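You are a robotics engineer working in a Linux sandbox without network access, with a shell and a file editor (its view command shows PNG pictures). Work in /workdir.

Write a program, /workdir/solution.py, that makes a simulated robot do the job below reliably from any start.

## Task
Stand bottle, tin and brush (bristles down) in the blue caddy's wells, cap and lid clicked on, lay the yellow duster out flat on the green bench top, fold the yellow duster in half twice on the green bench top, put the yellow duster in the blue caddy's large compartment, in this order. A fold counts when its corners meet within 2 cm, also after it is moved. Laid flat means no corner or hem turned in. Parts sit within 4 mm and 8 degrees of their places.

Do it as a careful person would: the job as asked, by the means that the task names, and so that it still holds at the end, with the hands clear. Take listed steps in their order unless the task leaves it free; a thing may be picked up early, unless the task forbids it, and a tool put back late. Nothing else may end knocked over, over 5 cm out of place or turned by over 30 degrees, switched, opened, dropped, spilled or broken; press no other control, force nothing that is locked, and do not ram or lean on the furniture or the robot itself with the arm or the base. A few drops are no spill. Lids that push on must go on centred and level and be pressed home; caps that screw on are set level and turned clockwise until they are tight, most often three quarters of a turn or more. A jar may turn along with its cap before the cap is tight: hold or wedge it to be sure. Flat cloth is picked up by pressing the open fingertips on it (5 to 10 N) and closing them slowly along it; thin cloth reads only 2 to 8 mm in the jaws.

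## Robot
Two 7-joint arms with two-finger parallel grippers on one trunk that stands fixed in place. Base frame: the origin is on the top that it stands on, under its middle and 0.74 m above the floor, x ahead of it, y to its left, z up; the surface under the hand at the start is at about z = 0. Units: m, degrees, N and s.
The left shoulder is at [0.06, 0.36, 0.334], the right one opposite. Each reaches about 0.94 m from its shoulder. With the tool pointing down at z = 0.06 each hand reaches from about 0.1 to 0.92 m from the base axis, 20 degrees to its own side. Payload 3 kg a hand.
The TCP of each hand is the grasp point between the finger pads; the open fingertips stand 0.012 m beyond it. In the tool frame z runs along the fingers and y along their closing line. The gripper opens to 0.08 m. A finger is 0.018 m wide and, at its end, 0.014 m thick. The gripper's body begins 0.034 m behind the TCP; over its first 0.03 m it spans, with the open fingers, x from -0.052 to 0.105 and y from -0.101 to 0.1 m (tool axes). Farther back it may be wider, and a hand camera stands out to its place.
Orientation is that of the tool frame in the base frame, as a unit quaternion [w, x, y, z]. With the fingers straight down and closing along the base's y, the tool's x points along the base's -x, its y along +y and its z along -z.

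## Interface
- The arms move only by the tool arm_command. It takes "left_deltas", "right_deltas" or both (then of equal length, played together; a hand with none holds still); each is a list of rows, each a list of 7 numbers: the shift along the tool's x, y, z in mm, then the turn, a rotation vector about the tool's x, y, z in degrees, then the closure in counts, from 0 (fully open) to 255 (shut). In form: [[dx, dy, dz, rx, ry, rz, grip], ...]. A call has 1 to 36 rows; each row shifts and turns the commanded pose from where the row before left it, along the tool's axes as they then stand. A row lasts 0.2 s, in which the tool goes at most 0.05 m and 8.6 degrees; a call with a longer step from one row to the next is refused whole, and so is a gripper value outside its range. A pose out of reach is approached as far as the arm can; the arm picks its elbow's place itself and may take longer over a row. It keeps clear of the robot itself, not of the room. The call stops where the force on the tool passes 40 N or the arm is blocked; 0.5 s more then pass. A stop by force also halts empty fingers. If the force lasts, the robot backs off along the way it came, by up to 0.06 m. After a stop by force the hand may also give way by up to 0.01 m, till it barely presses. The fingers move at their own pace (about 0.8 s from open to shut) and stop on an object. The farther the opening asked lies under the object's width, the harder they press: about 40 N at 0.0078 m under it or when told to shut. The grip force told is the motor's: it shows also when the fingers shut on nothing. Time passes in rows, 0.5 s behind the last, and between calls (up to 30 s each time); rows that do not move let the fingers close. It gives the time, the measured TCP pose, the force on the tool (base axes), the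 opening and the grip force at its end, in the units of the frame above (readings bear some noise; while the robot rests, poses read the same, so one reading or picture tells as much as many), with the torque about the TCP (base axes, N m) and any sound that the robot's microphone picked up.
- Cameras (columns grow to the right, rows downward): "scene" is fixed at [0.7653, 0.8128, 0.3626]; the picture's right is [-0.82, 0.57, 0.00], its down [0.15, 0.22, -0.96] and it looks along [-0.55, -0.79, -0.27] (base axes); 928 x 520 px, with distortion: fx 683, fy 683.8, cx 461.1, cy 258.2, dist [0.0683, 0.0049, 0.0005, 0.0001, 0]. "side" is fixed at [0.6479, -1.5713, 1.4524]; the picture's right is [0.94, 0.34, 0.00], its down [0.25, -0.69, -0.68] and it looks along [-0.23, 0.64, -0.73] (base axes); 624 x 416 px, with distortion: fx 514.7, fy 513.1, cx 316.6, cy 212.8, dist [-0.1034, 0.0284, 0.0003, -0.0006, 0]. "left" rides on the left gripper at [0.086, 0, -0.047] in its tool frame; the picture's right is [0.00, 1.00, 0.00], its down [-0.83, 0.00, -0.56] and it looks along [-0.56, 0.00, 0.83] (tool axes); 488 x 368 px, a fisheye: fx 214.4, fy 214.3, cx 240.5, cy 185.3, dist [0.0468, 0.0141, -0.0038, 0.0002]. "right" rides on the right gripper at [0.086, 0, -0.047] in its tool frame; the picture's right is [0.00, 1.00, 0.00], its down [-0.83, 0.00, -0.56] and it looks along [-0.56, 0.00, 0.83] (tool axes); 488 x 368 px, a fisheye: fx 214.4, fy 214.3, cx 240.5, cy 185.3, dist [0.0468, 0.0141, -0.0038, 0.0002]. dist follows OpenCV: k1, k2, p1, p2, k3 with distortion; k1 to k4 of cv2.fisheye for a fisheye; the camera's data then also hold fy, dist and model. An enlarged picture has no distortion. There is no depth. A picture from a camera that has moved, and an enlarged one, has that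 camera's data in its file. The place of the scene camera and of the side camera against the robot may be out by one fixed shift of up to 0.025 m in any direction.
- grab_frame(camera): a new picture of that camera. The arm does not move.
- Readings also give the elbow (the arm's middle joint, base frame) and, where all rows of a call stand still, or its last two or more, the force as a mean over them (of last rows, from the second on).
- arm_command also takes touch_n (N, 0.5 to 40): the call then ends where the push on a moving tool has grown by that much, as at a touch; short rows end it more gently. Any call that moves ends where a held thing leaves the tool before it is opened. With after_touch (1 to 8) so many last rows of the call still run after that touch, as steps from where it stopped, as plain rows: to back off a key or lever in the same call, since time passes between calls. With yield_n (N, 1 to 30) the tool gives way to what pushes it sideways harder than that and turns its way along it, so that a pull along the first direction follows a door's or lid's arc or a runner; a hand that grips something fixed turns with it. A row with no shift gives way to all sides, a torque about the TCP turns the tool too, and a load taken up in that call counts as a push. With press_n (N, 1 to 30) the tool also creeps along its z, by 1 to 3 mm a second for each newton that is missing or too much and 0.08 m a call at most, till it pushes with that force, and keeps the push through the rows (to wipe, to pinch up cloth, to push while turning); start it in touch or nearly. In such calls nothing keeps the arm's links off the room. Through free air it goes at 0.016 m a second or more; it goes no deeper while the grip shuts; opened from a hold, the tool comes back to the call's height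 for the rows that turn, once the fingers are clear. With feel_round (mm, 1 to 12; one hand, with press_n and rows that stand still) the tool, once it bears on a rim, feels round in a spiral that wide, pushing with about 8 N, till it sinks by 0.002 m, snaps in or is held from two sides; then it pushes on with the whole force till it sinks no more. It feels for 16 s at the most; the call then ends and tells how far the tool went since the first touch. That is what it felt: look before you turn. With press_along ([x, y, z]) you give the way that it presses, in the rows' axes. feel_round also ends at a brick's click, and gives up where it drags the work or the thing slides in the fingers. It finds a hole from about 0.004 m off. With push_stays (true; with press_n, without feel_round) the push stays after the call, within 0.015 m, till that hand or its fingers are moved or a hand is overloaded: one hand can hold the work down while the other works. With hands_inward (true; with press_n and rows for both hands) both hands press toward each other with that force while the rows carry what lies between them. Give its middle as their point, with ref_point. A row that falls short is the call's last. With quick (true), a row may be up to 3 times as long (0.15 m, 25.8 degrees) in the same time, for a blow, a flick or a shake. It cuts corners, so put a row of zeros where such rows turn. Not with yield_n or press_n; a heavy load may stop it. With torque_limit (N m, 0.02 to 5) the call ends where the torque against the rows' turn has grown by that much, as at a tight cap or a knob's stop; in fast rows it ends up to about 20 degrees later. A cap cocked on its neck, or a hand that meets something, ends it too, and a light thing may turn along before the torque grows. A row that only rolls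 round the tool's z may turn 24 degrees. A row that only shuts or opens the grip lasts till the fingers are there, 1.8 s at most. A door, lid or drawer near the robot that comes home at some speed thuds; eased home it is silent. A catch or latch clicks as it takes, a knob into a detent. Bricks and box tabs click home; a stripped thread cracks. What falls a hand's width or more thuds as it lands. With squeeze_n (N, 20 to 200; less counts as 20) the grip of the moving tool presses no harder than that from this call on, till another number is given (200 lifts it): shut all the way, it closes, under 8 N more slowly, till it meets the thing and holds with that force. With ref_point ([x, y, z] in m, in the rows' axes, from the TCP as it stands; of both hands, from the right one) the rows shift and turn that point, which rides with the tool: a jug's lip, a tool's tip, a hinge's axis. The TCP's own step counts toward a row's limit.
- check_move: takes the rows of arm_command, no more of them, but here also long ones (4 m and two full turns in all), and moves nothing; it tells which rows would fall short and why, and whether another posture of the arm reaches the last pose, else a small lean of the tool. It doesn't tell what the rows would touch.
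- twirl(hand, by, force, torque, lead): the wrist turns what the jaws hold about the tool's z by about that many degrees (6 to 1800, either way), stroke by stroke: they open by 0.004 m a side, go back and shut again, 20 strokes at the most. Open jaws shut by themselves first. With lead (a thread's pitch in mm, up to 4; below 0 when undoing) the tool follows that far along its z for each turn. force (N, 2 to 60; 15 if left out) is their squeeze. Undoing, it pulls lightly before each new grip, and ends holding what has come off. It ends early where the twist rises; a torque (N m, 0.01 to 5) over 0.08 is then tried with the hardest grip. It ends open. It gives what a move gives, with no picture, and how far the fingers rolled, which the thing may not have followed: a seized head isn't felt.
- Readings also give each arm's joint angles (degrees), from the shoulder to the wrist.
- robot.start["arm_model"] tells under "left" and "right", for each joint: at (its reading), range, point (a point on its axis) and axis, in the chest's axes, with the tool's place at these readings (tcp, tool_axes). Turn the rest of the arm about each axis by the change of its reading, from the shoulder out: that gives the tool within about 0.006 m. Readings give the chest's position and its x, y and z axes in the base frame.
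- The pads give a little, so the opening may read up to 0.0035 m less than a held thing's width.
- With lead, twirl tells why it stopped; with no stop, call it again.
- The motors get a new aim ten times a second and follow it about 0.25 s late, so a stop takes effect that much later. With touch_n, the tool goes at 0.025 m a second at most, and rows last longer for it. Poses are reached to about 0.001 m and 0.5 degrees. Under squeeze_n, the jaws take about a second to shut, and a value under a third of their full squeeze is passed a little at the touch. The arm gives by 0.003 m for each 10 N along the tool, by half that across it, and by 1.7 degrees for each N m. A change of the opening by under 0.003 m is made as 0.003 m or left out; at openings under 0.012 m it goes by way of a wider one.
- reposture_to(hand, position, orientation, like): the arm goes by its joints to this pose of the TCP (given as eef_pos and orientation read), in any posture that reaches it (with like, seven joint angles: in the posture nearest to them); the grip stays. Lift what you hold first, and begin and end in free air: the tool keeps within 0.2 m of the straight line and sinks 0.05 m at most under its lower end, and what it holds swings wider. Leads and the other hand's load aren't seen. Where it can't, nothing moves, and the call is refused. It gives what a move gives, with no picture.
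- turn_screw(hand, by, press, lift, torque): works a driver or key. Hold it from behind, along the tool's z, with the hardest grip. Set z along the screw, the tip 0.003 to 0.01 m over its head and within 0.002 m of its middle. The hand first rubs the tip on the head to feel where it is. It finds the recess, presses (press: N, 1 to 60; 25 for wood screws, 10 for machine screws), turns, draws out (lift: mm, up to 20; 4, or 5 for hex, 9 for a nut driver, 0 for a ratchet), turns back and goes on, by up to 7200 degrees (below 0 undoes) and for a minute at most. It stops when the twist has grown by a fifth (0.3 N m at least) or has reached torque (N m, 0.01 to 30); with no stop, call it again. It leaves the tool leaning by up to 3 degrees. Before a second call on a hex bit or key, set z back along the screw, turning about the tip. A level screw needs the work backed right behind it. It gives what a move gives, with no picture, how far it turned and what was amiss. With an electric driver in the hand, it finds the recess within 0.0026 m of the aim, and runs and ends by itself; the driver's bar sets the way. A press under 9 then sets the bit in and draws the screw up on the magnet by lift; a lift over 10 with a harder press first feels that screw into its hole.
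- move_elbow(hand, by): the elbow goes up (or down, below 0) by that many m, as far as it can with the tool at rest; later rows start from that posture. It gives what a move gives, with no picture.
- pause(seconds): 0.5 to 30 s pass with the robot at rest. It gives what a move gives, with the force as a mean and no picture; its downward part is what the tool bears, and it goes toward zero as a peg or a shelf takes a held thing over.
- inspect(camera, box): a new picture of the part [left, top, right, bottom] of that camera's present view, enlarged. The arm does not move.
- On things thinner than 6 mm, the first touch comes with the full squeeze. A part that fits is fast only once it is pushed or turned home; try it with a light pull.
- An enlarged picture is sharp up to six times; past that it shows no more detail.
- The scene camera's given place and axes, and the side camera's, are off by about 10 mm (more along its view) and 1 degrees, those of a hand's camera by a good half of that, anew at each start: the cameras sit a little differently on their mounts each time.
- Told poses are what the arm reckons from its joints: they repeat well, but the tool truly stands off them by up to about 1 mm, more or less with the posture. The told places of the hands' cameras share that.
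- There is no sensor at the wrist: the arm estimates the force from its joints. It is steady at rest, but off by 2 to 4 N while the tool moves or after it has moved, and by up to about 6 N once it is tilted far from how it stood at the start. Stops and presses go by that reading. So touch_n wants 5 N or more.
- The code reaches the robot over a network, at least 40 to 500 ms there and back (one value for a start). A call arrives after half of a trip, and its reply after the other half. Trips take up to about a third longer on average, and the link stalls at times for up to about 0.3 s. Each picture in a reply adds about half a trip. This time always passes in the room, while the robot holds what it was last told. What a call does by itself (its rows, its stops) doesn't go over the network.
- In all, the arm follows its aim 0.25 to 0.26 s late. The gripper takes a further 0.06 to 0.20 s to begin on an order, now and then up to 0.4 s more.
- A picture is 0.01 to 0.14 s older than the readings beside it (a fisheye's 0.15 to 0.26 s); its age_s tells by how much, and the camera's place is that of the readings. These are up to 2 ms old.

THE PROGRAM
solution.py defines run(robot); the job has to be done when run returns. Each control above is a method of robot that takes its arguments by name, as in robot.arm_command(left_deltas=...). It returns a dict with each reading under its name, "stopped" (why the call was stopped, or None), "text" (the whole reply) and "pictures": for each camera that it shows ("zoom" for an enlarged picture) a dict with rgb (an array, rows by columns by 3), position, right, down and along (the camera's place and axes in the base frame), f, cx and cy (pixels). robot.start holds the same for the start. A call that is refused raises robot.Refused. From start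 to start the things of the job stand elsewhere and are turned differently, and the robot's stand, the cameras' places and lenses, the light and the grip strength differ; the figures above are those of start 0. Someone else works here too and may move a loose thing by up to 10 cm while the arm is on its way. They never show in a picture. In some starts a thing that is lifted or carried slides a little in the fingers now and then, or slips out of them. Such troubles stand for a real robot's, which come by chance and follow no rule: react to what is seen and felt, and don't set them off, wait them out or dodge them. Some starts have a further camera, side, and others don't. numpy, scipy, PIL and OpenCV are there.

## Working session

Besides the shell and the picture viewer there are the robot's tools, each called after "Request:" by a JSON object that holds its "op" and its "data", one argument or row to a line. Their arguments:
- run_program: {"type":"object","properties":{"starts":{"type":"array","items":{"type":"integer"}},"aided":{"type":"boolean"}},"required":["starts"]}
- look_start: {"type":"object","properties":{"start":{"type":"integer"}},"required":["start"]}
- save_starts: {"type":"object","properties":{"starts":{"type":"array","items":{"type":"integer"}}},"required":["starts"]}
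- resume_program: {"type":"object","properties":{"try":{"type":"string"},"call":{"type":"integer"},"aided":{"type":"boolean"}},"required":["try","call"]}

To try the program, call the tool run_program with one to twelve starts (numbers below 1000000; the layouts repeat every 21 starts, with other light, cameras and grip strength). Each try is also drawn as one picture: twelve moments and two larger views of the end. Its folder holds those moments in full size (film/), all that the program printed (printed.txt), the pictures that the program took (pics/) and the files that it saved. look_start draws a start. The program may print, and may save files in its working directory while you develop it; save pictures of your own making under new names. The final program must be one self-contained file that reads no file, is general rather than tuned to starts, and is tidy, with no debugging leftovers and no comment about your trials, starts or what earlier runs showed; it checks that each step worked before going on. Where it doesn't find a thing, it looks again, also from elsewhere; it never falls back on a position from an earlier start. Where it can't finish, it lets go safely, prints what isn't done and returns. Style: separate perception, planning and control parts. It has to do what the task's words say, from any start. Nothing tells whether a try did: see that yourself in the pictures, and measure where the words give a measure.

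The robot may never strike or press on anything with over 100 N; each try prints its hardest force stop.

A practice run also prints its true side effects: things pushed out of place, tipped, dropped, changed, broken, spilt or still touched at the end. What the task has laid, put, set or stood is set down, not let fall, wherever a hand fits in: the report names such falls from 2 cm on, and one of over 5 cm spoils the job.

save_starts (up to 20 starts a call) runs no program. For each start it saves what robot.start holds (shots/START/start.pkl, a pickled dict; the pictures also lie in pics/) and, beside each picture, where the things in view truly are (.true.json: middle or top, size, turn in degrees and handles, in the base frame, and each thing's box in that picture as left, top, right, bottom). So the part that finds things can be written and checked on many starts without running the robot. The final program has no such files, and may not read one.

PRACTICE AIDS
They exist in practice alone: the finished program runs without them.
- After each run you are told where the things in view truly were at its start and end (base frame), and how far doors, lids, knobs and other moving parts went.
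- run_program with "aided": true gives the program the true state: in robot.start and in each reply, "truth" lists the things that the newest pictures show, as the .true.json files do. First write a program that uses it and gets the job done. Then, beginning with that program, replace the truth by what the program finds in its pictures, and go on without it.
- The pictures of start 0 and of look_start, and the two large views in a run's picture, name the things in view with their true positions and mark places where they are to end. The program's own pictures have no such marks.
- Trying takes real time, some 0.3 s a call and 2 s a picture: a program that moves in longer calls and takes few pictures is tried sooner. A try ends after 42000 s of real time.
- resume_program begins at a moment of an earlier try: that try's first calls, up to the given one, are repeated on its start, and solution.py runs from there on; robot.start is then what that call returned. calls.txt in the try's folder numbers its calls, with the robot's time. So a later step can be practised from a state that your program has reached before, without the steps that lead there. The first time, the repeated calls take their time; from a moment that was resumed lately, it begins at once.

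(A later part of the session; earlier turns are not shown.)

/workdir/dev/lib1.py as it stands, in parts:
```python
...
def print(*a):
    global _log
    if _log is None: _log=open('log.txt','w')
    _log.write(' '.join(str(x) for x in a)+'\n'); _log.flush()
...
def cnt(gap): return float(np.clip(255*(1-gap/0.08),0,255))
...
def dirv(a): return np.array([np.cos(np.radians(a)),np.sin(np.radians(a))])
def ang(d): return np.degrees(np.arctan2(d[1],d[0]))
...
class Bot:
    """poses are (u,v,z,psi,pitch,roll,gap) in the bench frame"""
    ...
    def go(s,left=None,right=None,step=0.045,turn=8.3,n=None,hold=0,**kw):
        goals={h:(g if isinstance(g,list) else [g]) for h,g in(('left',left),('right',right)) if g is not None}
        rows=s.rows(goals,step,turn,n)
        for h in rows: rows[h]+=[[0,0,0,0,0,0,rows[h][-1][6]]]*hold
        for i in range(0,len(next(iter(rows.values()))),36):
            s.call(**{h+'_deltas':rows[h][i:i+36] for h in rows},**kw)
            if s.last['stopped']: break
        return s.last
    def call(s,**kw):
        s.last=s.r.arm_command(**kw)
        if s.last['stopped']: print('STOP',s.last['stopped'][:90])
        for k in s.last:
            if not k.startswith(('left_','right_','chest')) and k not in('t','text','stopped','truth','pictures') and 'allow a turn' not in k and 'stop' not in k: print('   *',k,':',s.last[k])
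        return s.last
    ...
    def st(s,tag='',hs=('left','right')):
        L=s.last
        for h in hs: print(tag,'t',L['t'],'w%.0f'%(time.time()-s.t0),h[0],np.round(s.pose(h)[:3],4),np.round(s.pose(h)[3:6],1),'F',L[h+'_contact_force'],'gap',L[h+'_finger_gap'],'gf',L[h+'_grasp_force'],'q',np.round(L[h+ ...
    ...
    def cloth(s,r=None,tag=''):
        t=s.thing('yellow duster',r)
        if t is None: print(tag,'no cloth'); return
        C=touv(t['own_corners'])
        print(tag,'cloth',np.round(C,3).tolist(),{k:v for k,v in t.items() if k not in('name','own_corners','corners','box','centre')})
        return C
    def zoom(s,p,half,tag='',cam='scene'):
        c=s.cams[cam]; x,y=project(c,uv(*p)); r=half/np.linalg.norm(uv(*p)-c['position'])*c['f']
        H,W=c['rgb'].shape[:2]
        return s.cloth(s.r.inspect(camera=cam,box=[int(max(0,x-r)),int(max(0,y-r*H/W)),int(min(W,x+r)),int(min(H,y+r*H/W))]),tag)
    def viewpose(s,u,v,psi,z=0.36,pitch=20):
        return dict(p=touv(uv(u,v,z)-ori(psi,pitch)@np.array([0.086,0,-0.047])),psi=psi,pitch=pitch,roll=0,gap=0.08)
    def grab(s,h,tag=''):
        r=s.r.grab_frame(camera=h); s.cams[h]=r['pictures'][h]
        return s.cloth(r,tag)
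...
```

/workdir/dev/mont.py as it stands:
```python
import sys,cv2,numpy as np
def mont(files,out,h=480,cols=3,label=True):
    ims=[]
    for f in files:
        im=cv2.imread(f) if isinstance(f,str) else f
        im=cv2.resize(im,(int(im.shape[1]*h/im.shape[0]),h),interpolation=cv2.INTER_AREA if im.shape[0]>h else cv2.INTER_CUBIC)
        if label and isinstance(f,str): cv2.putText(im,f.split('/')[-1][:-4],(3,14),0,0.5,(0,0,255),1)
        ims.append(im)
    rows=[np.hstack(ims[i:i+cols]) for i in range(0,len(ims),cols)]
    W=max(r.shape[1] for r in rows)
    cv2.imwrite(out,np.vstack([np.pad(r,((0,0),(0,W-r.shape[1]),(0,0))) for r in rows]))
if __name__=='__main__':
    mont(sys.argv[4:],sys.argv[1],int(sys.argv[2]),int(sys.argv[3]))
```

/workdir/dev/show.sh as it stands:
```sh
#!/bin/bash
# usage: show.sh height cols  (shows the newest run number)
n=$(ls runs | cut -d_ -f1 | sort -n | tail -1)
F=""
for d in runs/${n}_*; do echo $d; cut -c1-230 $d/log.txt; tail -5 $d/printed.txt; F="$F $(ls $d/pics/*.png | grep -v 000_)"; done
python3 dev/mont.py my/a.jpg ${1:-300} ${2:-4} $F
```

View /workdir/my/a.jpg

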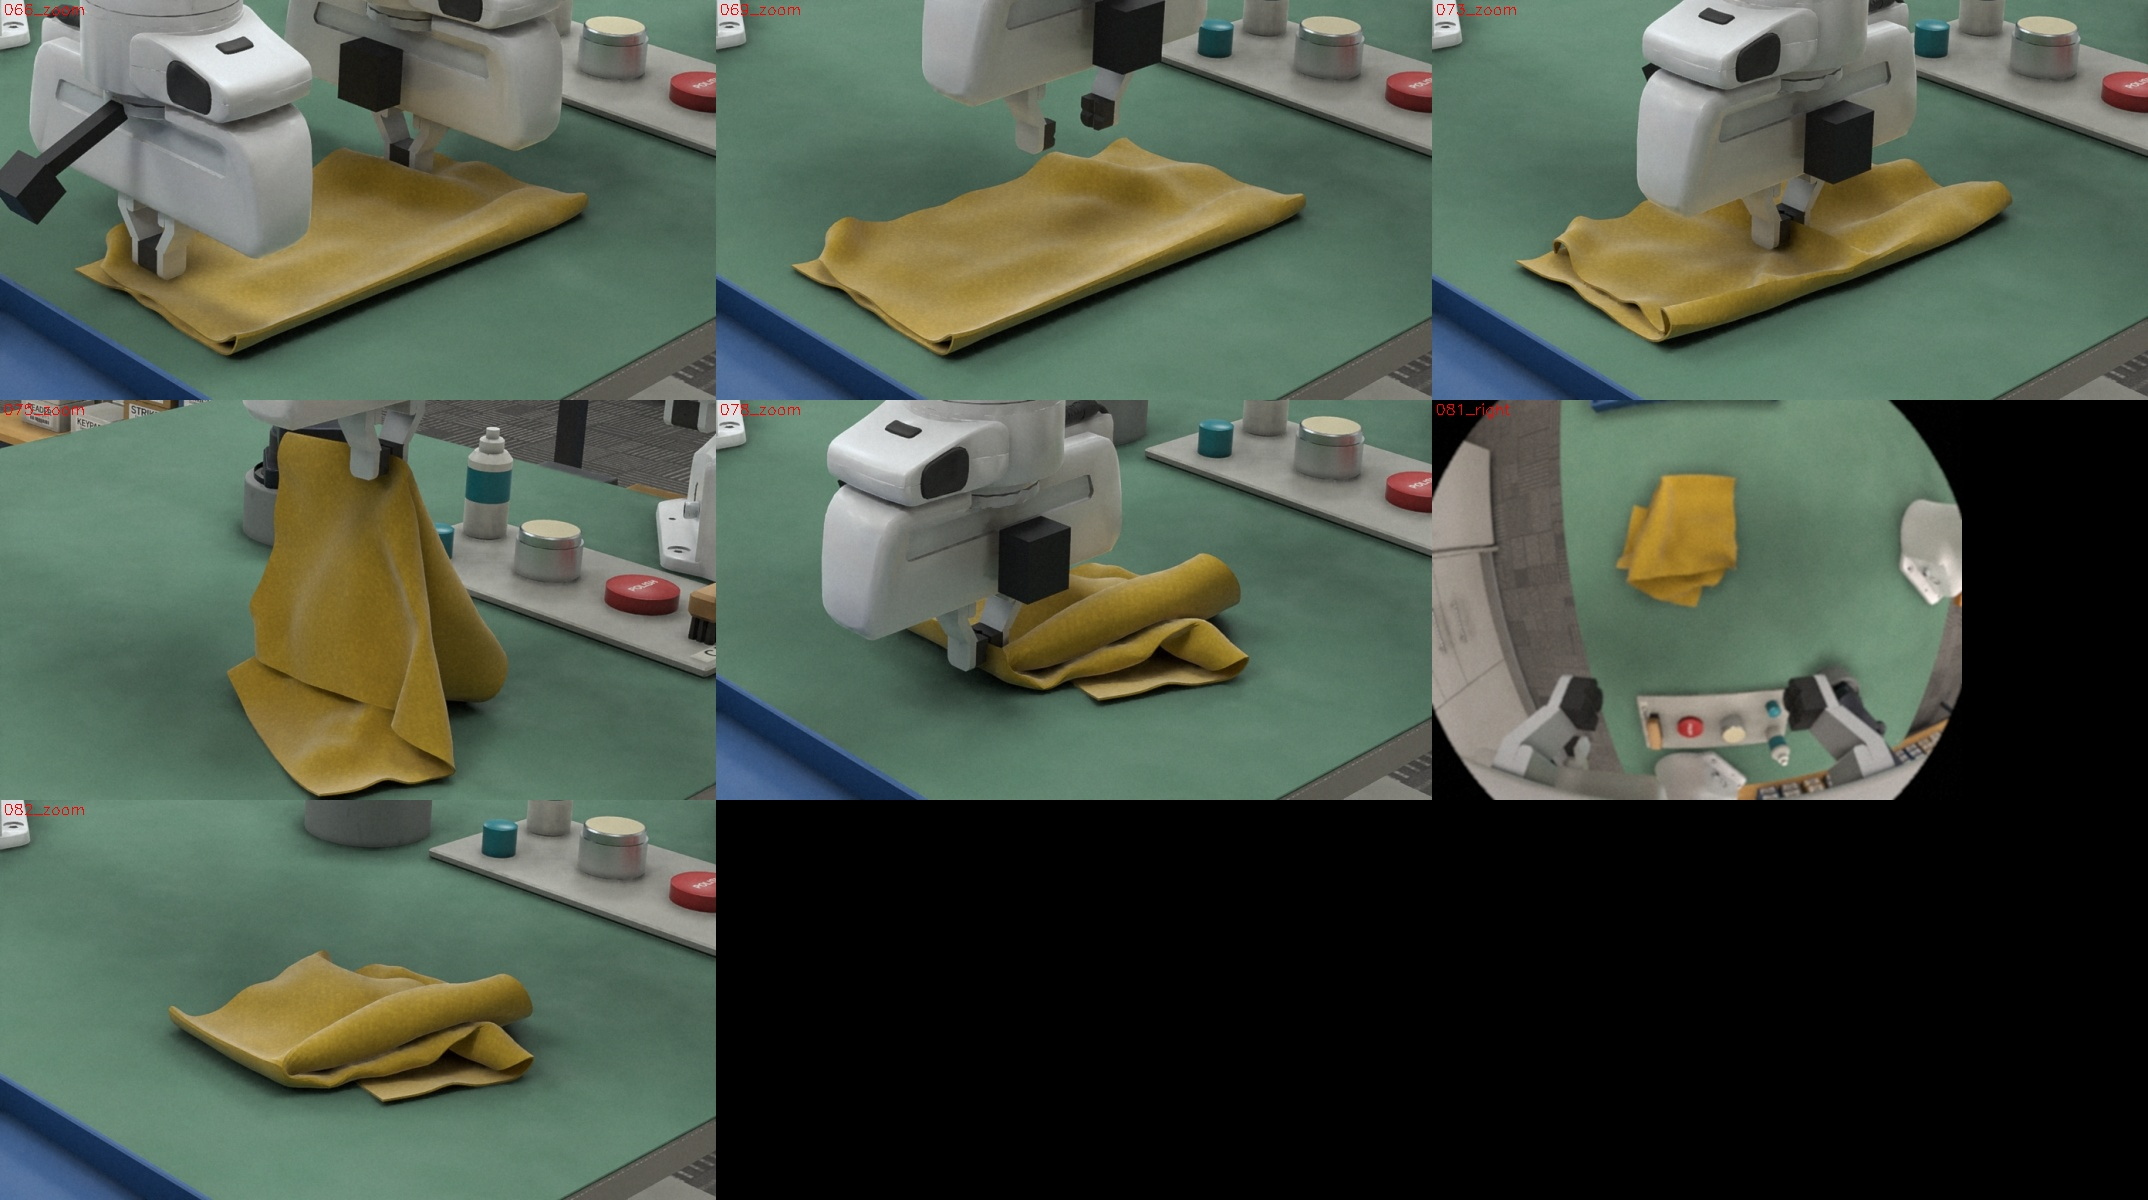

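```bash
cd /workdir; cat dev/lib1.py > solution.py; cat >> solution.py <<'EOF'
def run(robot):
    b=Bot(robot)
    b.go(left=dict(p=[0.05,0.45,0.22]),right=dict(p=[0.295,0.25,0.05],psi=90,pitch=0,gap=0.08)); b.st()
    b.go(right=dict(z=0.016),step=0.02)
    b.go(right={},n=3,press_n=10); b.st('press',['right'])
    b.go(right=dict(gap=0.05,dv=0.001),n=4,press_n=10); b.st('half',['right'])
    b.zoom([0.28,0.25,0.02],0.17,'half'); b.grab('right')
    b.go(right=dict(gap=0.015,dv=-0.002),n=4,press_n=10); b.st('half',['right'])
    b.zoom([0.28,0.25,0.02],0.17,'half'); b.grab('right')
    b.go(right=dict(gap=0.0),n=1); b.st('shut',['right'])
    b.go(right=[dict(z=0.06),dict(z=0.17,du=-0.07)],step=0.03,hold=2); b.st('hang',['right'])
    b.zoom([0.24,0.26,0.08],0.22,'hang')
    b.go(right=[dict(z=0.135,du=0.02),dict(z=0.04,du=0.09),dict(z=0.022,du=0.03)],step=0.015); b.st('laid',['right'])
    b.go(right=[dict(gap=0.04),dict(dz=0.06)])
    b.go(right=b.viewpose(0.28,0.25,90),hold=2)
    b.grab('right','flat'); b.zoom([0.28,0.25,0.02],0.22,'flat'); b.st()
EOF
```

```text
(no output)
```

Request:
{"op": "resume_program", "data": {
  "try": "014_start1",
  "call": 45,
  "aided": true
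}}

```text
start 1: the program ran to its end; ended at 102 s after 17 calls; force stops 0; side effects: none; picture: runs/016_start1/film.png
truly, at the start (base frame, m): spray bottle middle [0.016, 0.139, 0.051], turned 134.0 degrees; polish tin middle [0.102, 0.173, 0.025], turned 134.0 degrees; grille brush middle [0.207, 0.274, 0.025], turned 134.0 degrees; teal cap middle [0.073, 0.095, 0.02], turned 134.0 degrees; red lid middle [0.16, 0.228, 0.014], turned 134.0 degrees; yellow duster middle [0.354, -0.015, 0.019], its own corners [[0.332, -0.123, 0.001], [0.287, -0.022, 0.001], [0.302, -0.011, 0.013], [0.46, -0.025, 0.001]], 25% lying open; green bench top top [0.247, -0.177, 0.0], turned 135.0 degrees; blue caddy's large compartment top [0.636, -0.24, 0.004], turned 135.0 degrees; blue caddy middle [0.608, -0.269, 0.013], turned 135.0 degrees
truly, at the end (base frame, m): spray bottle middle [0.016, 0.139, 0.051], turned 134.0 degrees; polish tin middle [0.102, 0.173, 0.025], turned 134.0 degrees; grille brush middle [0.207, 0.274, 0.025], turned 134.0 degrees; teal cap middle [0.073, 0.095, 0.02], turned 134.0 degrees; red lid middle [0.16, 0.228, 0.014], turned 134.0 degrees; yellow duster middle [0.407, -0.052, 0.009], its own corners [[0.333, -0.06, 0.001], [0.371, -0.082, 0.008], [0.296, -0.054, 0.001], [0.317, -0.036, 0.001]], 25% lying open; green bench top top [0.247, -0.177, 0.0], turned 135.0 degrees; blue caddy's large compartment top [0.636, -0.24, 0.004], turned 135.0 degrees; care kit board middle [0.124, 0.194, 0.004], turned 134.0 degrees
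```

```bash
cd /workdir; bash dev/show.sh 400 3
```

```text
runs/016_start1
 t 84.8 w10 l [0.0491 0.4497 0.2192] [-1.9 -0.2 -0.2] F [1.2, -0.1, 0.4] gap 0.0398 gf 0.1 q [ -2 -37  20 170  17  46 -44]
 t 84.8 w10 r [0.2949 0.2507 0.0501] [90.   0.1 -0.3] F [0.3, -0.6, 0.9] gap 0.0799 gf 0.1 q [ 49  20  -3 143   4  17  -3]
press t 86.9 w29 r [0.2947 0.2507 0.0142] [90.2  0.1 -0. ] F [0.0, -1.0, 8.8] gap 0.0799 gf 0.0 q [ 48  27  -2 142   5  12  -4]
half t 89.0 w50 r [0.2947 0.2524 0.0142] [89.9 -0.3 -0. ] F [-0.9, -0.7, 12.5] gap 0.0492 gf 0.4 q [ 48  27  -2 141   5  12  -3]
half cloth [[0.426, 0.191, 0.006], [0.4, 0.194, 0.005], [0.164, 0.173, 0.006], [0.186, 0.192, 0.001]] {'top_z': 0.028, 'lies_open': 0.44}
 cloth [[0.426, 0.191, 0.006], [0.4, 0.194, 0.005], [0.164, 0.173, 0.006], [0.186, 0.192, 0.001]] {'top_z': 0.028, 'lies_open': 0.44}
half t 90.8 w75 r [0.2948 0.2517 0.0142] [90.4 -0.3 -0.2] F [3.5, 1.8, 9.3] gap 0.0137 gf 1.8 q [ 48  27  -2 142   5  12  -4]
half cloth [[0.409, 0.192, 0.006], [0.383, 0.195, 0.006], [0.183, 0.17, 0.003], [0.198, 0.19, 0.001]] {'top_z': 0.035, 'lies_open': 0.38}
 cloth [[0.409, 0.192, 0.006], [0.383, 0.195, 0.006], [0.183, 0.17, 0.003], [0.198, 0.19, 0.001]] {'top_z': 0.035, 'lies_open': 0.38}
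shut t 92.5 w100 r [0.2939 0.2508 0.0143] [90.4  0.  -0.3] F [-0.9, 2.7, 9.3] gap 0.0036 gf 32.1 q [ 48  27  -2 142   5  12  -4]
hang t 94.9 w135 r [0.2246 0.25   0.166 ] [90.1 -0.  -0.4] F [3.2, 0.1, -2.1] gap 0.0036 gf 32.2 q [ 54   3   0 144   0  34   8]
hang cloth [[0.227, 0.189, 0.033], [0.226, 0.192, 0.065], [0.194, 0.173, 0.039], [0.212, 0.197, 0.038]] {'top_z': 0.186, 'lies_open': 0.09}
laid t 98.6 w194 r [0.3656 0.2512 0.0233] [90.  -0.1 -0.3] F [0.2, 0.9, 2.4] gap 0.0036 gf 32.0 q [ 40  25  -3 141   6  14 -13]
flat cloth [[0.278, 0.193, 0.001], [0.32, 0.204, 0.008], [0.247, 0.171, 0.001], [0.25, 0.199, 0.001]] {'top_z': 0.044, 'lies_open': 0.25}
flat cloth [[0.278, 0.193, 0.001], [0.32, 0.204, 0.008], [0.247, 0.171, 0.001], [0.25, 0.199, 0.001]] {'top_z': 0.044, 'lies_open': 0.25}
 t 102.3 w224 l [0.0491 0.4496 0.2191] [-1.9 -0.2 -0.2] F [1.1, -0.3, 0.5] gap 0.0398 gf 0.2 q [ -2 -37  20 170  17  46 -44]
 t 102.3 w224 r [0.279  0.3152 0.2859] [89.9 20.2  0.1] F [1.9, 1.4, 0.8] gap 0.0797 gf 0.1 q [ 48  11  -1 108   1  81   2]
```

View /workdir/my/a.jpg

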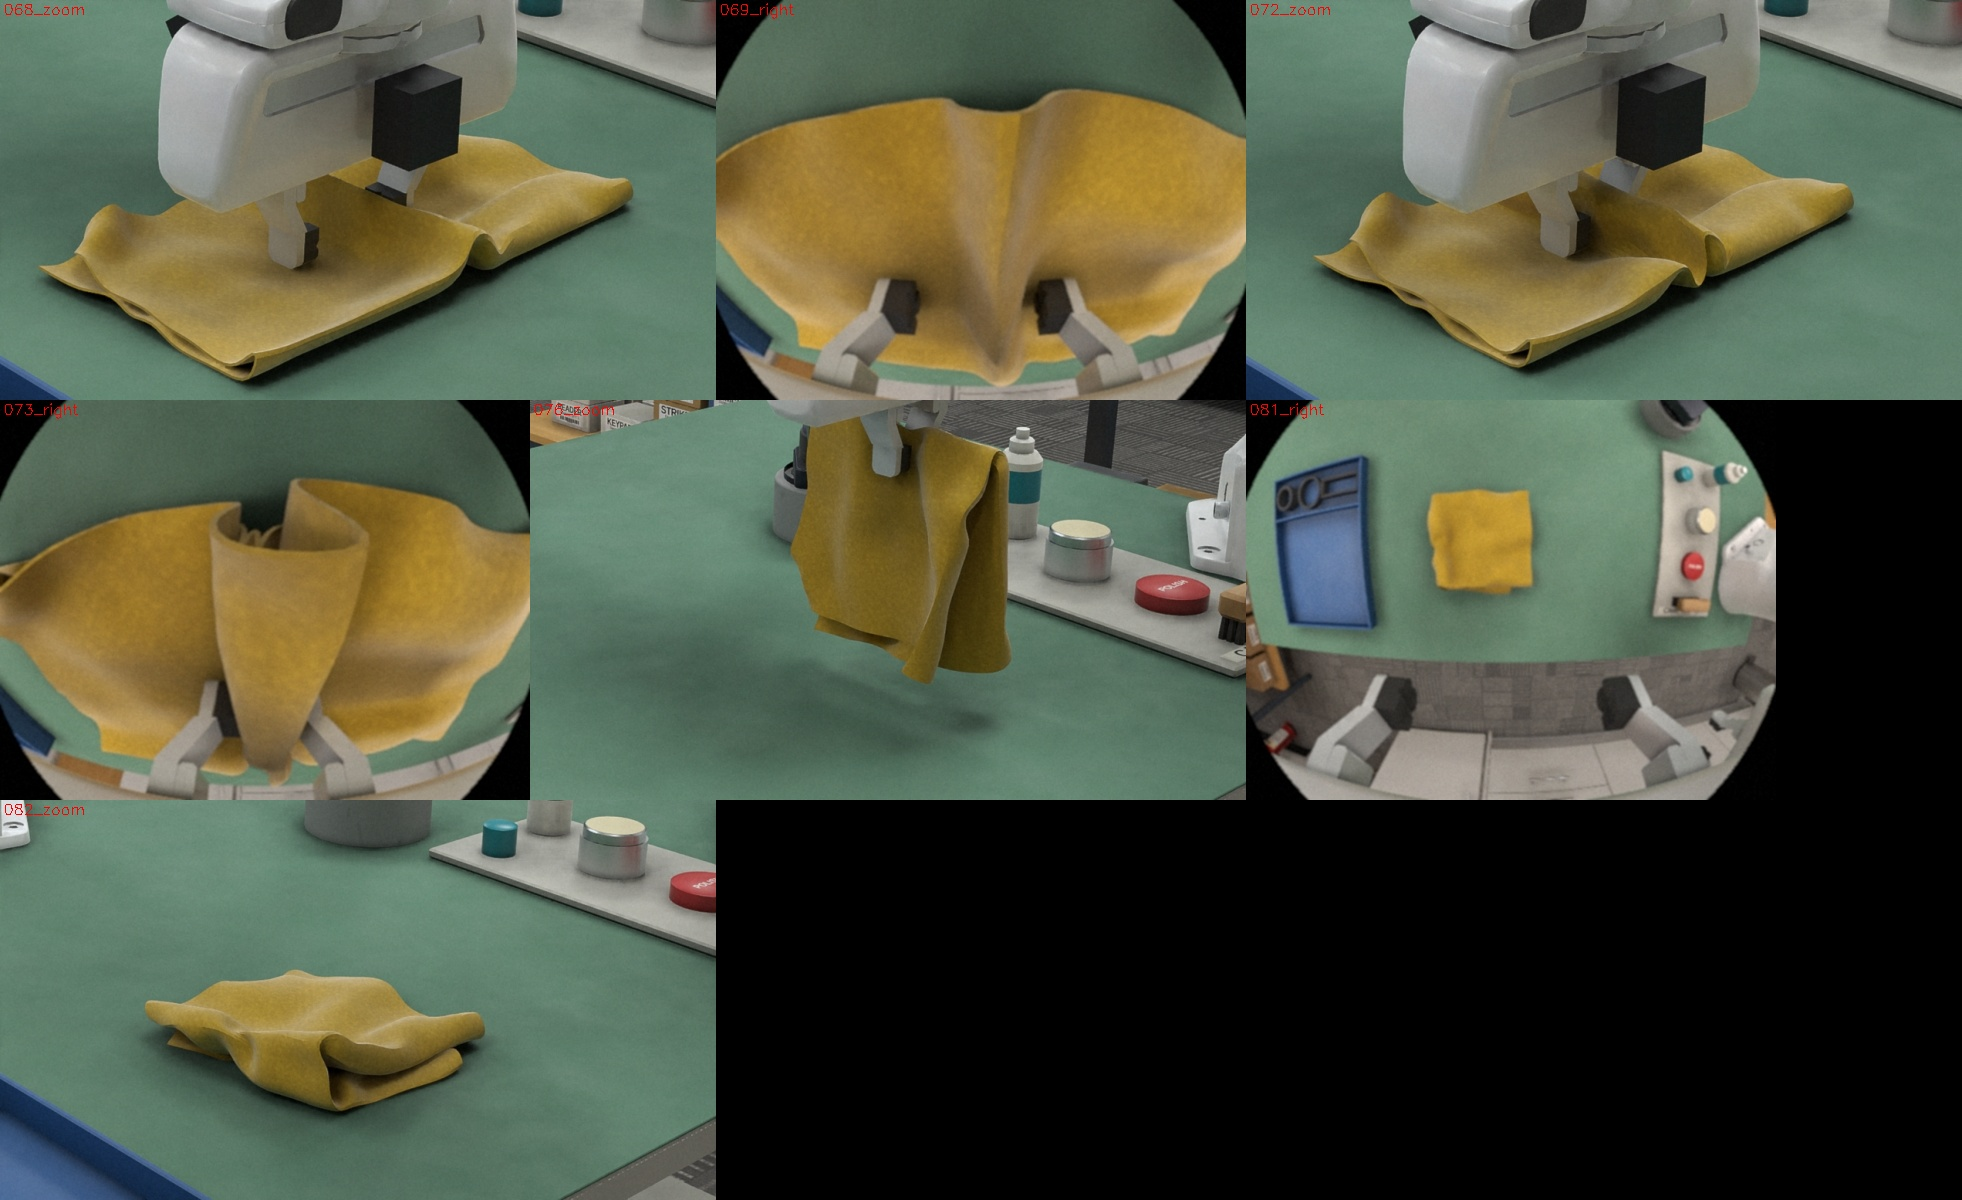

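```bash
cd /workdir
cat >> dev/lib1.py <<'EOF'
def sq(C):
    C=C[:,:2]; d=lambda i,j:np.linalg.norm(C[i]-C[j])
    print('   sides',np.round([d(0,1),d(1,2),d(2,3),d(3,0)],3),'diag',np.round([d(0,2),d(1,3)],3))
EOF
cat dev/lib1.py > solution.py; cat >> solution.py <<'EOF'
def run(robot):
    b=Bot(robot)
    C=b.zoom([0.28,0.25,0.02],0.22,'0'); sq(C)
    e=C[3,:2]-C[1,:2]; e/=np.linalg.norm(e)
    p=C[3,:2]-0.04*e
    b.go(left=[dict(p=[*p,0.05],psi=0,gap=0),dict(z=0.02)],right=[dict(p=[.42,.14,.15],psi=180,pitch=0,gap=0),{}])
    b.go(left=[dict(z=0.012),dict(p=p+0.03*e)],step=0.01); b.st('drag',['left'])
    C=b.zoom([0.28,0.25,0.02],0.22,'drag'); sq(C)
    q=C[1,:2]+0.045*e; p=p+0.03*e
    b.go(right=[dict(p=[*q,0.03])])
    b.go(right=[dict(z=0.012),dict(p=q-0.05*e)],step=0.007); b.st('stroke')
    b.go(left=dict(z=0.05),right=dict(z=0.05))
    C=b.zoom([0.28,0.25,0.02],0.22,'d13'); sq(C)
    e=C[0,:2]-C[2,:2]; e/=np.linalg.norm(e)
    p=C[2,:2]+0.05*e; q=C[0,:2]-0.05*e
    b.go(left=[dict(p=[*p,0.05]),dict(z=0.02)],right=[dict(p=[*q,0.05]),dict(z=0.02)])
    b.go(left=[dict(z=0.012),dict(p=p-0.055*e)],right=[dict(z=0.012),dict(p=q+0.055*e)],step=0.007); b.st('stroke')
    b.go(left=dict(z=0.05),right=dict(z=0.05))
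    b.go(left=dict(p=[0.1,0.38,0.2]),right=b.viewpose(0.28,0.25,180),hold=2)
    b.grab('right','flat'); sq(b.zoom([0.28,0.25,0.02],0.22,'flat')); b.st()
EOF
```

```text
(no output)
```

Request:
{"op": "resume_program", "data": {
  "try": "012_start1",
  "call": 35,
  "aided": true
}}

```text
start 1: the program ran to its end; ended at 81 s after 14 calls; force stops 0; side effects: none; picture: runs/017_start1/film.png
truly, at the start (base frame, m): spray bottle middle [0.016, 0.139, 0.051], turned 134.0 degrees; polish tin middle [0.102, 0.173, 0.025], turned 134.0 degrees; grille brush middle [0.207, 0.274, 0.025], turned 134.0 degrees; teal cap middle [0.073, 0.095, 0.02], turned 134.0 degrees; red lid middle [0.16, 0.228, 0.014], turned 134.0 degrees; yellow duster middle [0.354, -0.015, 0.019], its own corners [[0.332, -0.123, 0.001], [0.287, -0.022, 0.001], [0.302, -0.011, 0.013], [0.46, -0.025, 0.001]], 25% lying open; green bench top top [0.247, -0.177, 0.0], turned 135.0 degrees; blue caddy's large compartment top [0.636, -0.24, 0.004], turned 135.0 degrees; blue caddy middle [0.608, -0.269, 0.013], turned 135.0 degrees
truly, at the end (base frame, m): spray bottle middle [0.016, 0.139, 0.051], turned 134.0 degrees; polish tin middle [0.102, 0.173, 0.025], turned 134.0 degrees; grille brush middle [0.207, 0.274, 0.025], turned 134.0 degrees; teal cap middle [0.073, 0.095, 0.02], turned 134.0 degrees; red lid middle [0.16, 0.228, 0.014], turned 134.0 degrees; yellow duster middle [0.402, -0.041, 0.002], its own corners [[0.612, -0.06, 0.001], [0.382, -0.226, 0.001], [0.191, -0.03, 0.001], [0.416, 0.15, 0.007]], 91% lying open; green bench top top [0.247, -0.177, 0.0], turned 135.0 degrees; blue caddy's large compartment top [0.636, -0.24, 0.004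], turned 135.0 degrees; care kit board middle [0.124, 0.194, 0.004], turned 134.0 degrees
```

```bash
cd /workdir; bash dev/show.sh 400 3
```

```text
runs/017_start1
0 cloth [[0.445, 0.382, 0.001], [0.413, 0.109, 0.001], [0.134, 0.107, 0.006], [0.165, 0.392, 0.007]] {'top_z': 0.019, 'lies_open': 0.96}
   sides [0.275 0.279 0.286 0.28 ] diag [0.415 0.376]
drag t 68.2 w30 l [0.173  0.3841 0.014 ] [-0.2 -0.2 -0.4] F [2.3, -0.4, 3.8] gap 0.0 gf 25.1 q [ 15  23  10 152 -36   7  15]
drag cloth [[0.437, 0.395, 0.001], [0.4, 0.113, 0.001], [0.118, 0.127, 0.007], [0.149, 0.415, 0.012]] {'top_z': 0.014, 'lies_open': 0.98}
   sides [0.284 0.282 0.29  0.289] diag [0.417 0.393]
stroke t 72.2 w79 l [0.1727 0.3838 0.0142] [-0.2 -0.1 -0.3] F [0.5, 1.4, 2.9] gap 0.0 gf 24.5 q [ 15  23  10 152 -36   7  14]
stroke t 72.2 w79 r [0.4025 0.1114 0.0141] [180.2  -0.    0.4] F [2.4, 3.9, 6.5] gap 0.0 gf 22.8 q [  28   19    2  163   12   -2 -118]
d13 cloth [[0.438, 0.364, 0.001], [0.429, 0.081, 0.001], [0.149, 0.115, 0.007], [0.16, 0.396, 0.006]] {'top_z': 0.011, 'lies_open': 0.91}
   sides [0.283 0.282 0.281 0.28 ] diag [0.381 0.414]
stroke t 77.8 w129 l [0.1477 0.1133 0.0139] [-0.  -0.4 -0.3] F [6.4, 0.4, 6.2] gap 0.0 gf 24.8 q [ 52  24  12 150 -39   9  56]
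stroke t 77.8 w129 r [0.4415 0.3668 0.0139] [180.2  -0.1   0.2] F [-4.2, -0.3, 7.2] gap 0.0 gf 23.0 q [  37   39   -6  114    8   27 -110]
flat cloth [[0.475, 0.39, 0.001], [0.43, 0.11, 0.001], [0.156, 0.114, 0.001], [0.188, 0.4, 0.007]] {'top_z': 0.012, 'lies_open': 0.91}
flat cloth [[0.475, 0.39, 0.001], [0.43, 0.11, 0.001], [0.156, 0.114, 0.001], [0.188, 0.4, 0.007]] {'top_z': 0.012, 'lies_open': 0.91}
   sides [0.284 0.274 0.288 0.287] diag [0.422 0.378]
 t 81.2 w150 l [0.0989 0.3792 0.1992] [-0.2 -0.1 -0.4] F [1.9, -0.3, 0.5] gap 0.0 gf 25.5 q [ 17 -28  16 168  11  39 -23]
 t 81.2 w150 r [0.2156 0.2502 0.2871] [180.   20.    0.1] F [3.1, -0.1, -0.3] gap 0.0799 gf 0.0 q [ 68  -7  -7 134 -23  62 -61]
```

View /workdir/my/a.jpg

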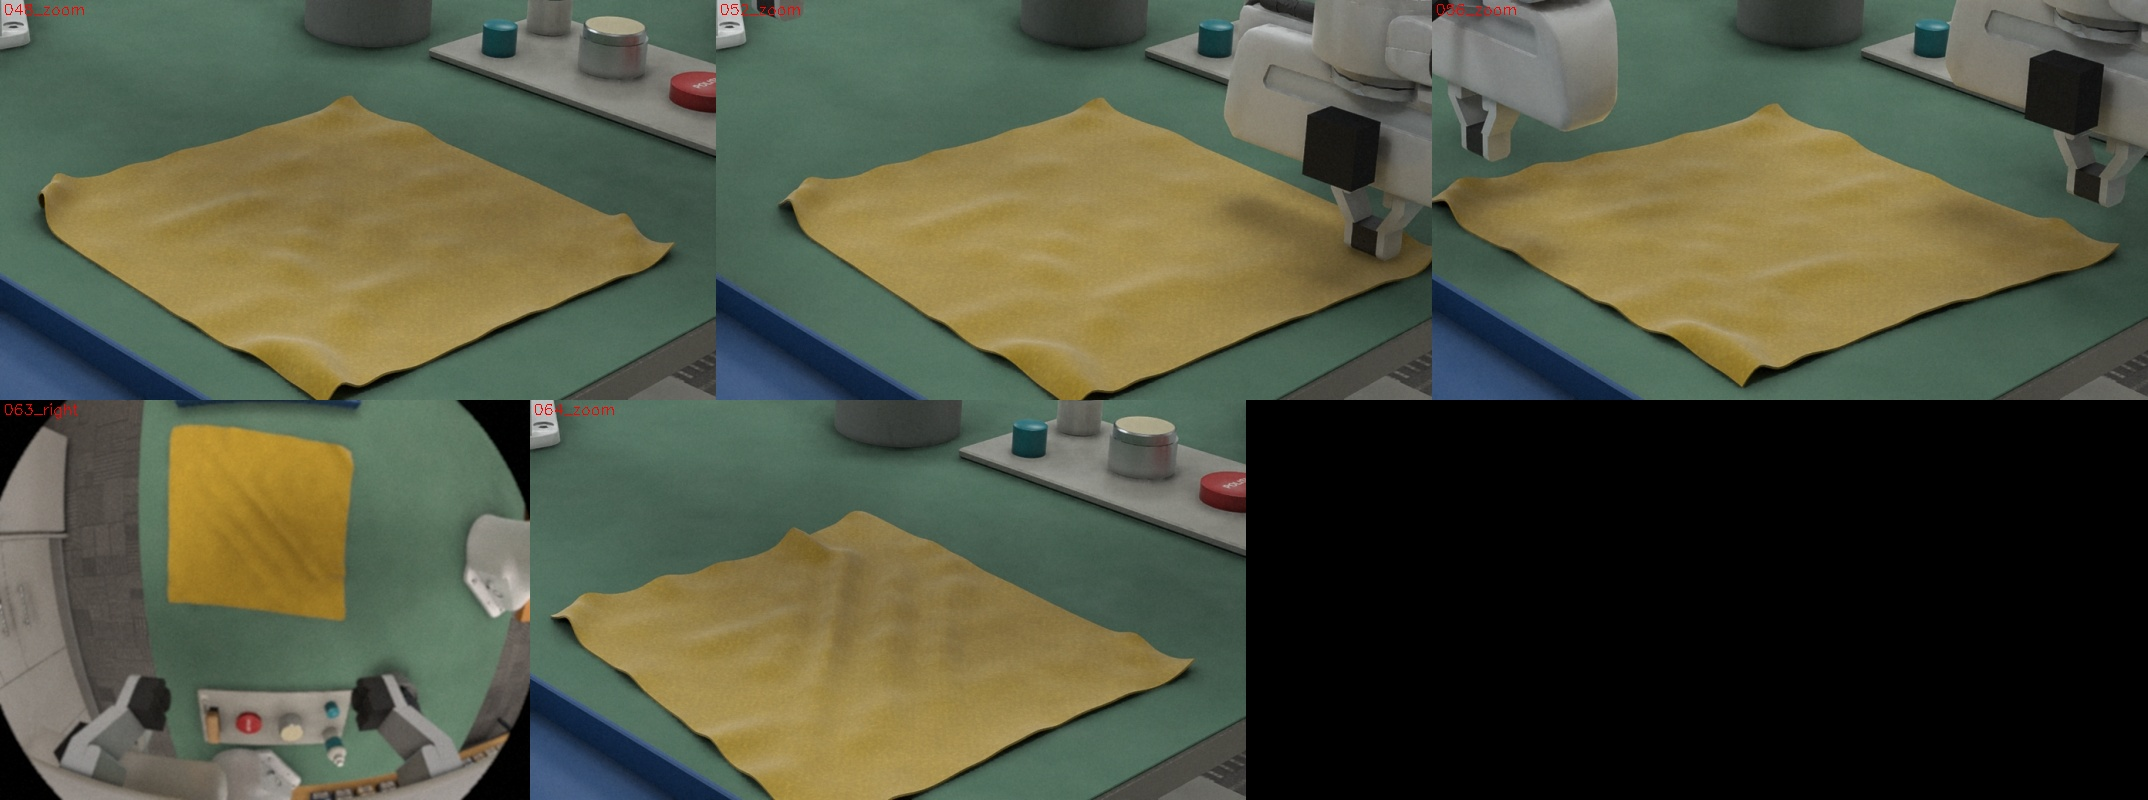

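```bash
cd /workdir; sed -n 35,41p runs/017_start1/calls.txt; cat >> dev/lib1.py <<'EOF'
def unit(d): return d/np.linalg.norm(d)
def pinch2(b,hs,press=7,dg=0.009,z0=0.016):
    if z0: b.go(**{h:dict(z=z0) for h in hs},step=0.02)
    g0=max(b.gap[h] for h in hs); n=int(np.ceil((g0-0.015)/dg))
    rows={h+'_deltas':[[0,0,0,0,0,0,cnt(b.gap[h])]]*3+[[0.3*(-1)**i,0,0,0,0,0,cnt(g)] for i,g in enumerate(np.linspace(b.gap[h],0.015,n+1)[1:])] for h in hs}
    b.call(**rows,press_n=press); b.st('closed',hs)
    for h in hs: b.gap[h]=0.015
    b.go(**{h:dict(gap=0,dz=0.001) for h in hs},n=1); b.st('shut',hs)
EOF
cat dev/lib1.py > solution.py; cat >> solution.py <<'EOF'
def run(robot):
    b=Bot(robot)
    C=b.zoom([0.28,0.25,0.02],0.22,'0'); sq(C)
    e=unit(C[3,:2]-C[1,:2]); q=C[1,:2]+0.025*e
    b.go(left=dict(z=0.012),right=[dict(p=[*q,0.03])])
    b.go(right=[dict(z=0.012),dict(p=q-0.01*e)],step=0.007); b.st('stroke')
    b.go(left=dict(z=0.05,gap=0.04),right=dict(z=0.05,gap=0.04))
    C=b.zoom([0.28,0.25,0.02],0.22,'d13'); sq(C)
    ml=(C[2,:2]+C[3,:2])/2; mr=(C[0,:2]+C[1,:2])/2; a=ang(mr-ml); e=dirv(a); f=dirv(a+90)
    pl=ml+0.02*e; pr=mr-0.02*e
    b.go(left=[dict(p=[*pl,0.05],psi=a),dict(z=0.016)],right=[dict(p=[*pr,0.05],psi=180+a),dict(z=0.016)]); b.st('above')
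    pinch2(b,['left','right'],z0=None); b.cloth()
    def path(P,**kw): b.go(left=[dict(p=[*(pl+f*d-e*0.002),z]) for d,z in P],right=[dict(p=[*(pr+f*d+e*0.002),z]) for d,z in P],**kw)
    path([(0,0.06),(-0.06,0.16),(-0.12,0.16)],step=0.03,hold=2); b.st('hang')
    b.zoom([0.28,0.15,0.08],0.22,'hang')
    path([(-0.10,0.13),(-0.05,0.105),(0.07,0.03),(0.10,0.018)],step=0.02); b.st('laid')
    b.zoom([0.28,0.25,0.02],0.22,'laid')
    b.go(left=[dict(gap=0.04),dict(dz=0.06)],right=[dict(gap=0.04),dict(dz=0.06)])
    b.go(left=dict(p=[0.1,0.38,0.2]),right=b.viewpose(0.28,0.25,180),hold=2)
    b.grab('right','flat'); b.zoom([0.28,0.25,0.02],0.22,'flat'); b.st()
EOF
```

```text
35 64.3 s arm_command
36 64.4 s inspect
37 66.7 s arm_command
38 68.2 s arm_command
39 68.3 s inspect
40 69.5 s arm_command
41 72.2 s arm_command
```

Request:
{"op": "resume_program", "data": {
  "try": "017_start1",
  "call": 38,
  "aided": true
}}

```text
start 1: the program ran to its end; ended at 90 s after 16 calls; force stops 2, the hardest at 40 N; side effects: none; picture: runs/018_start1/film.png
truly, at the start (base frame, m): spray bottle middle [0.016, 0.139, 0.051], turned 134.0 degrees; polish tin middle [0.102, 0.173, 0.025], turned 134.0 degrees; grille brush middle [0.207, 0.274, 0.025], turned 134.0 degrees; teal cap middle [0.073, 0.095, 0.02], turned 134.0 degrees; red lid middle [0.16, 0.228, 0.014], turned 134.0 degrees; yellow duster middle [0.354, -0.015, 0.019], its own corners [[0.332, -0.123, 0.001], [0.287, -0.022, 0.001], [0.302, -0.011, 0.013], [0.46, -0.025, 0.001]], 25% lying open; green bench top top [0.247, -0.177, 0.0], turned 135.0 degrees; blue caddy's large compartment top [0.636, -0.24, 0.004], turned 135.0 degrees; blue caddy middle [0.608, -0.269, 0.013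], turned 135.0 degrees
truly, at the end (base frame, m): spray bottle middle [0.016, 0.139, 0.051], turned 134.0 degrees; polish tin middle [0.102, 0.173, 0.025], turned 134.0 degrees; grille brush middle [0.207, 0.274, 0.025], turned 134.0 degrees; teal cap middle [0.073, 0.095, 0.02], turned 134.0 degrees; red lid middle [0.16, 0.228, 0.014], turned 134.0 degrees; yellow duster middle [0.409, 0.012, 0.003], its own corners [[0.462, -0.138, 0.017], [0.447, -0.142, 0.007], [0.259, 0.078, 0.011], [0.267, 0.077, 0.001]], 50% lying open; green bench top top [0.247, -0.177, 0.0], turned 135.0 degrees; blue caddy's large compartment top [0.636, -0.24, 0.004], turned 135.0 degrees; care kit board middle [0.124, 0.194, 0.004], turned 134.0 degrees
```

```bash
cd /workdir; bash dev/show.sh 400 3
```

```text
runs/018_start1
0 cloth [[0.437, 0.395, 0.001], [0.4, 0.113, 0.001], [0.118, 0.127, 0.007], [0.149, 0.415, 0.012]] {'top_z': 0.014, 'lies_open': 0.98}
   sides [0.284 0.282 0.29  0.289] diag [0.417 0.393]
STOP stopped in row 3 (left hand): the force on the tool passed its limit at 40 N (the readings
stroke t 71.7 w36 l [0.1727 0.3847 0.0142] [-0.2 -0.1 -0.4] F [0.6, 2.9, -0.2] gap 0.0 gf 25.0 q [ 15  23  10 152 -36   7  14]
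stroke t 71.7 w36 r [0.391  0.1254 0.0141] [180.1  -0.2   0.2] F [2.5, 0.4, 2.8] gap 0.0 gf 23.2 q [  32   19    1  161   16    0 -118]
d13 cloth [[0.438, 0.392, 0.001], [0.404, 0.1, 0.001], [0.116, 0.127, 0.007], [0.151, 0.415, 0.008]] {'top_z': 0.009, 'lies_open': 0.99}
   sides [0.295 0.289 0.29  0.288] diag [0.417 0.404]
above t 74.5 w54 l [0.1538 0.2689 0.0161] [-4.7 -0.2 -0.5] F [0.3, 0.0, 0.0] gap 0.0401 gf 0.0 q [ 32  21   8 156 -43   5  33]
above t 74.5 w54 r [0.401  0.2485 0.0166] [175.3  -0.2  -0.1] F [0.7, 1.2, -0.4] gap 0.0401 gf 0.1 q [  42   27   -7  140   14   14 -108]
STOP stopped in row 6 (left hand): the force on the tool passed its limit at 40 N (the readings
closed t 77.8 w89 l [0.1529 0.2686 0.015 ] [-5.1 -0.  -0.3] F [1.1, -0.5, 1.5] gap 0.0154 gf 0.1 q [ 31  21   8 156 -43   5  32]
closed t 77.8 w89 r [0.4014 0.2486 0.0141] [174.9   0.1   0. ] F [2.1, -0.4, 2.4] gap 0.0154 gf 0.0 q [  42   28   -7  140   14   13 -108]
shut t 79.0 w103 l [0.1529 0.2685 0.0146] [-5.1 -0.  -0.3] F [2.3, -0.6, 1.9] gap 0.0024 gf 31.9 q [ 31  21   8 156 -43   5  32]
shut t 79.0 w103 r [0.4011 0.2484 0.015 ] [174.9   0.1   0. ] F [1.5, -0.3, 0.9] gap 0.0024 gf 32.4 q [  42   27   -7  140   14   13 -108]
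 cloth [[0.438, 0.377, 0.001], [0.407, 0.117, 0.001], [0.117, 0.141, 0.006], [0.148, 0.398, 0.008]] {'top_z': 0.017, 'lies_open': 0.89}
hang t 81.6 w137 l [0.1404 0.1505 0.1602] [-5.1 -0.  -0.3] F [1.8, 0.8, 1.7] gap 0.0024 gf 32.2 q [ 22 -13  49 159  19  32   4]
hang t 81.6 w137 r [0.3925 0.1276 0.1592] [174.9   0.1   0. ] F [3.4, 1.2, 1.6] gap 0.0024 gf 31.9 q [ 42 -14 -14 164  -7  29 -96]
hang cloth [[0.411, 0.122, 0.013], [0.406, 0.12, 0.015], [0.117, 0.136, 0.015], [0.127, 0.156, 0.02]] {'top_z': 0.162, 'lies_open': 0.08}
laid t 85.3 w188 l [0.1604 0.3695 0.0189] [-4.9 -0.  -0.3] F [1.1, 0.5, 2.8] gap 0.0024 gf 31.5 q [ 11  21  13 154 -44   7  17]
laid t 85.3 w188 r [0.4125 0.3483 0.0192] [174.9   0.1   0. ] F [0.3, -0.6, 2.3] gap 0.0024 gf 32.0 q [  43   36   -9  120   12   25 -105]
laid cloth [[0.425, 0.231, 0.017], [0.416, 0.217, 0.008], [0.128, 0.238, 0.012], [0.134, 0.243, 0.001]] {'top_z': 0.02, 'lies_open': 0.48}
flat cloth [[0.424, 0.229, 0.017], [0.416, 0.216, 0.007], [0.128, 0.238, 0.011], [0.134, 0.243, 0.001]] {'top_z': 0.017, 'lies_open': 0.5}
flat cloth [[0.424, 0.229, 0.017], [0.416, 0.216, 0.007], [0.128, 0.238, 0.011], [0.134, 0.243, 0.001]] {'top_z': 0.017, 'lies_open': 0.5}
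 t 89.6 w216 l [0.1005 0.3796 0.2004] [-4.9 -0.  -0.3] F [1.1, 1.8, -0.2] gap 0.0403 gf 0.0 q [  4 -30  31 167  22  42 -36]
 t 89.6 w216 r [0.2152 0.2491 0.2859] [180.   20.    0.1] F [1.8, -1.1, -1.1] gap 0.0797 gf 0.0 q [ 71  -7  -9 134 -23  61 -60]
```

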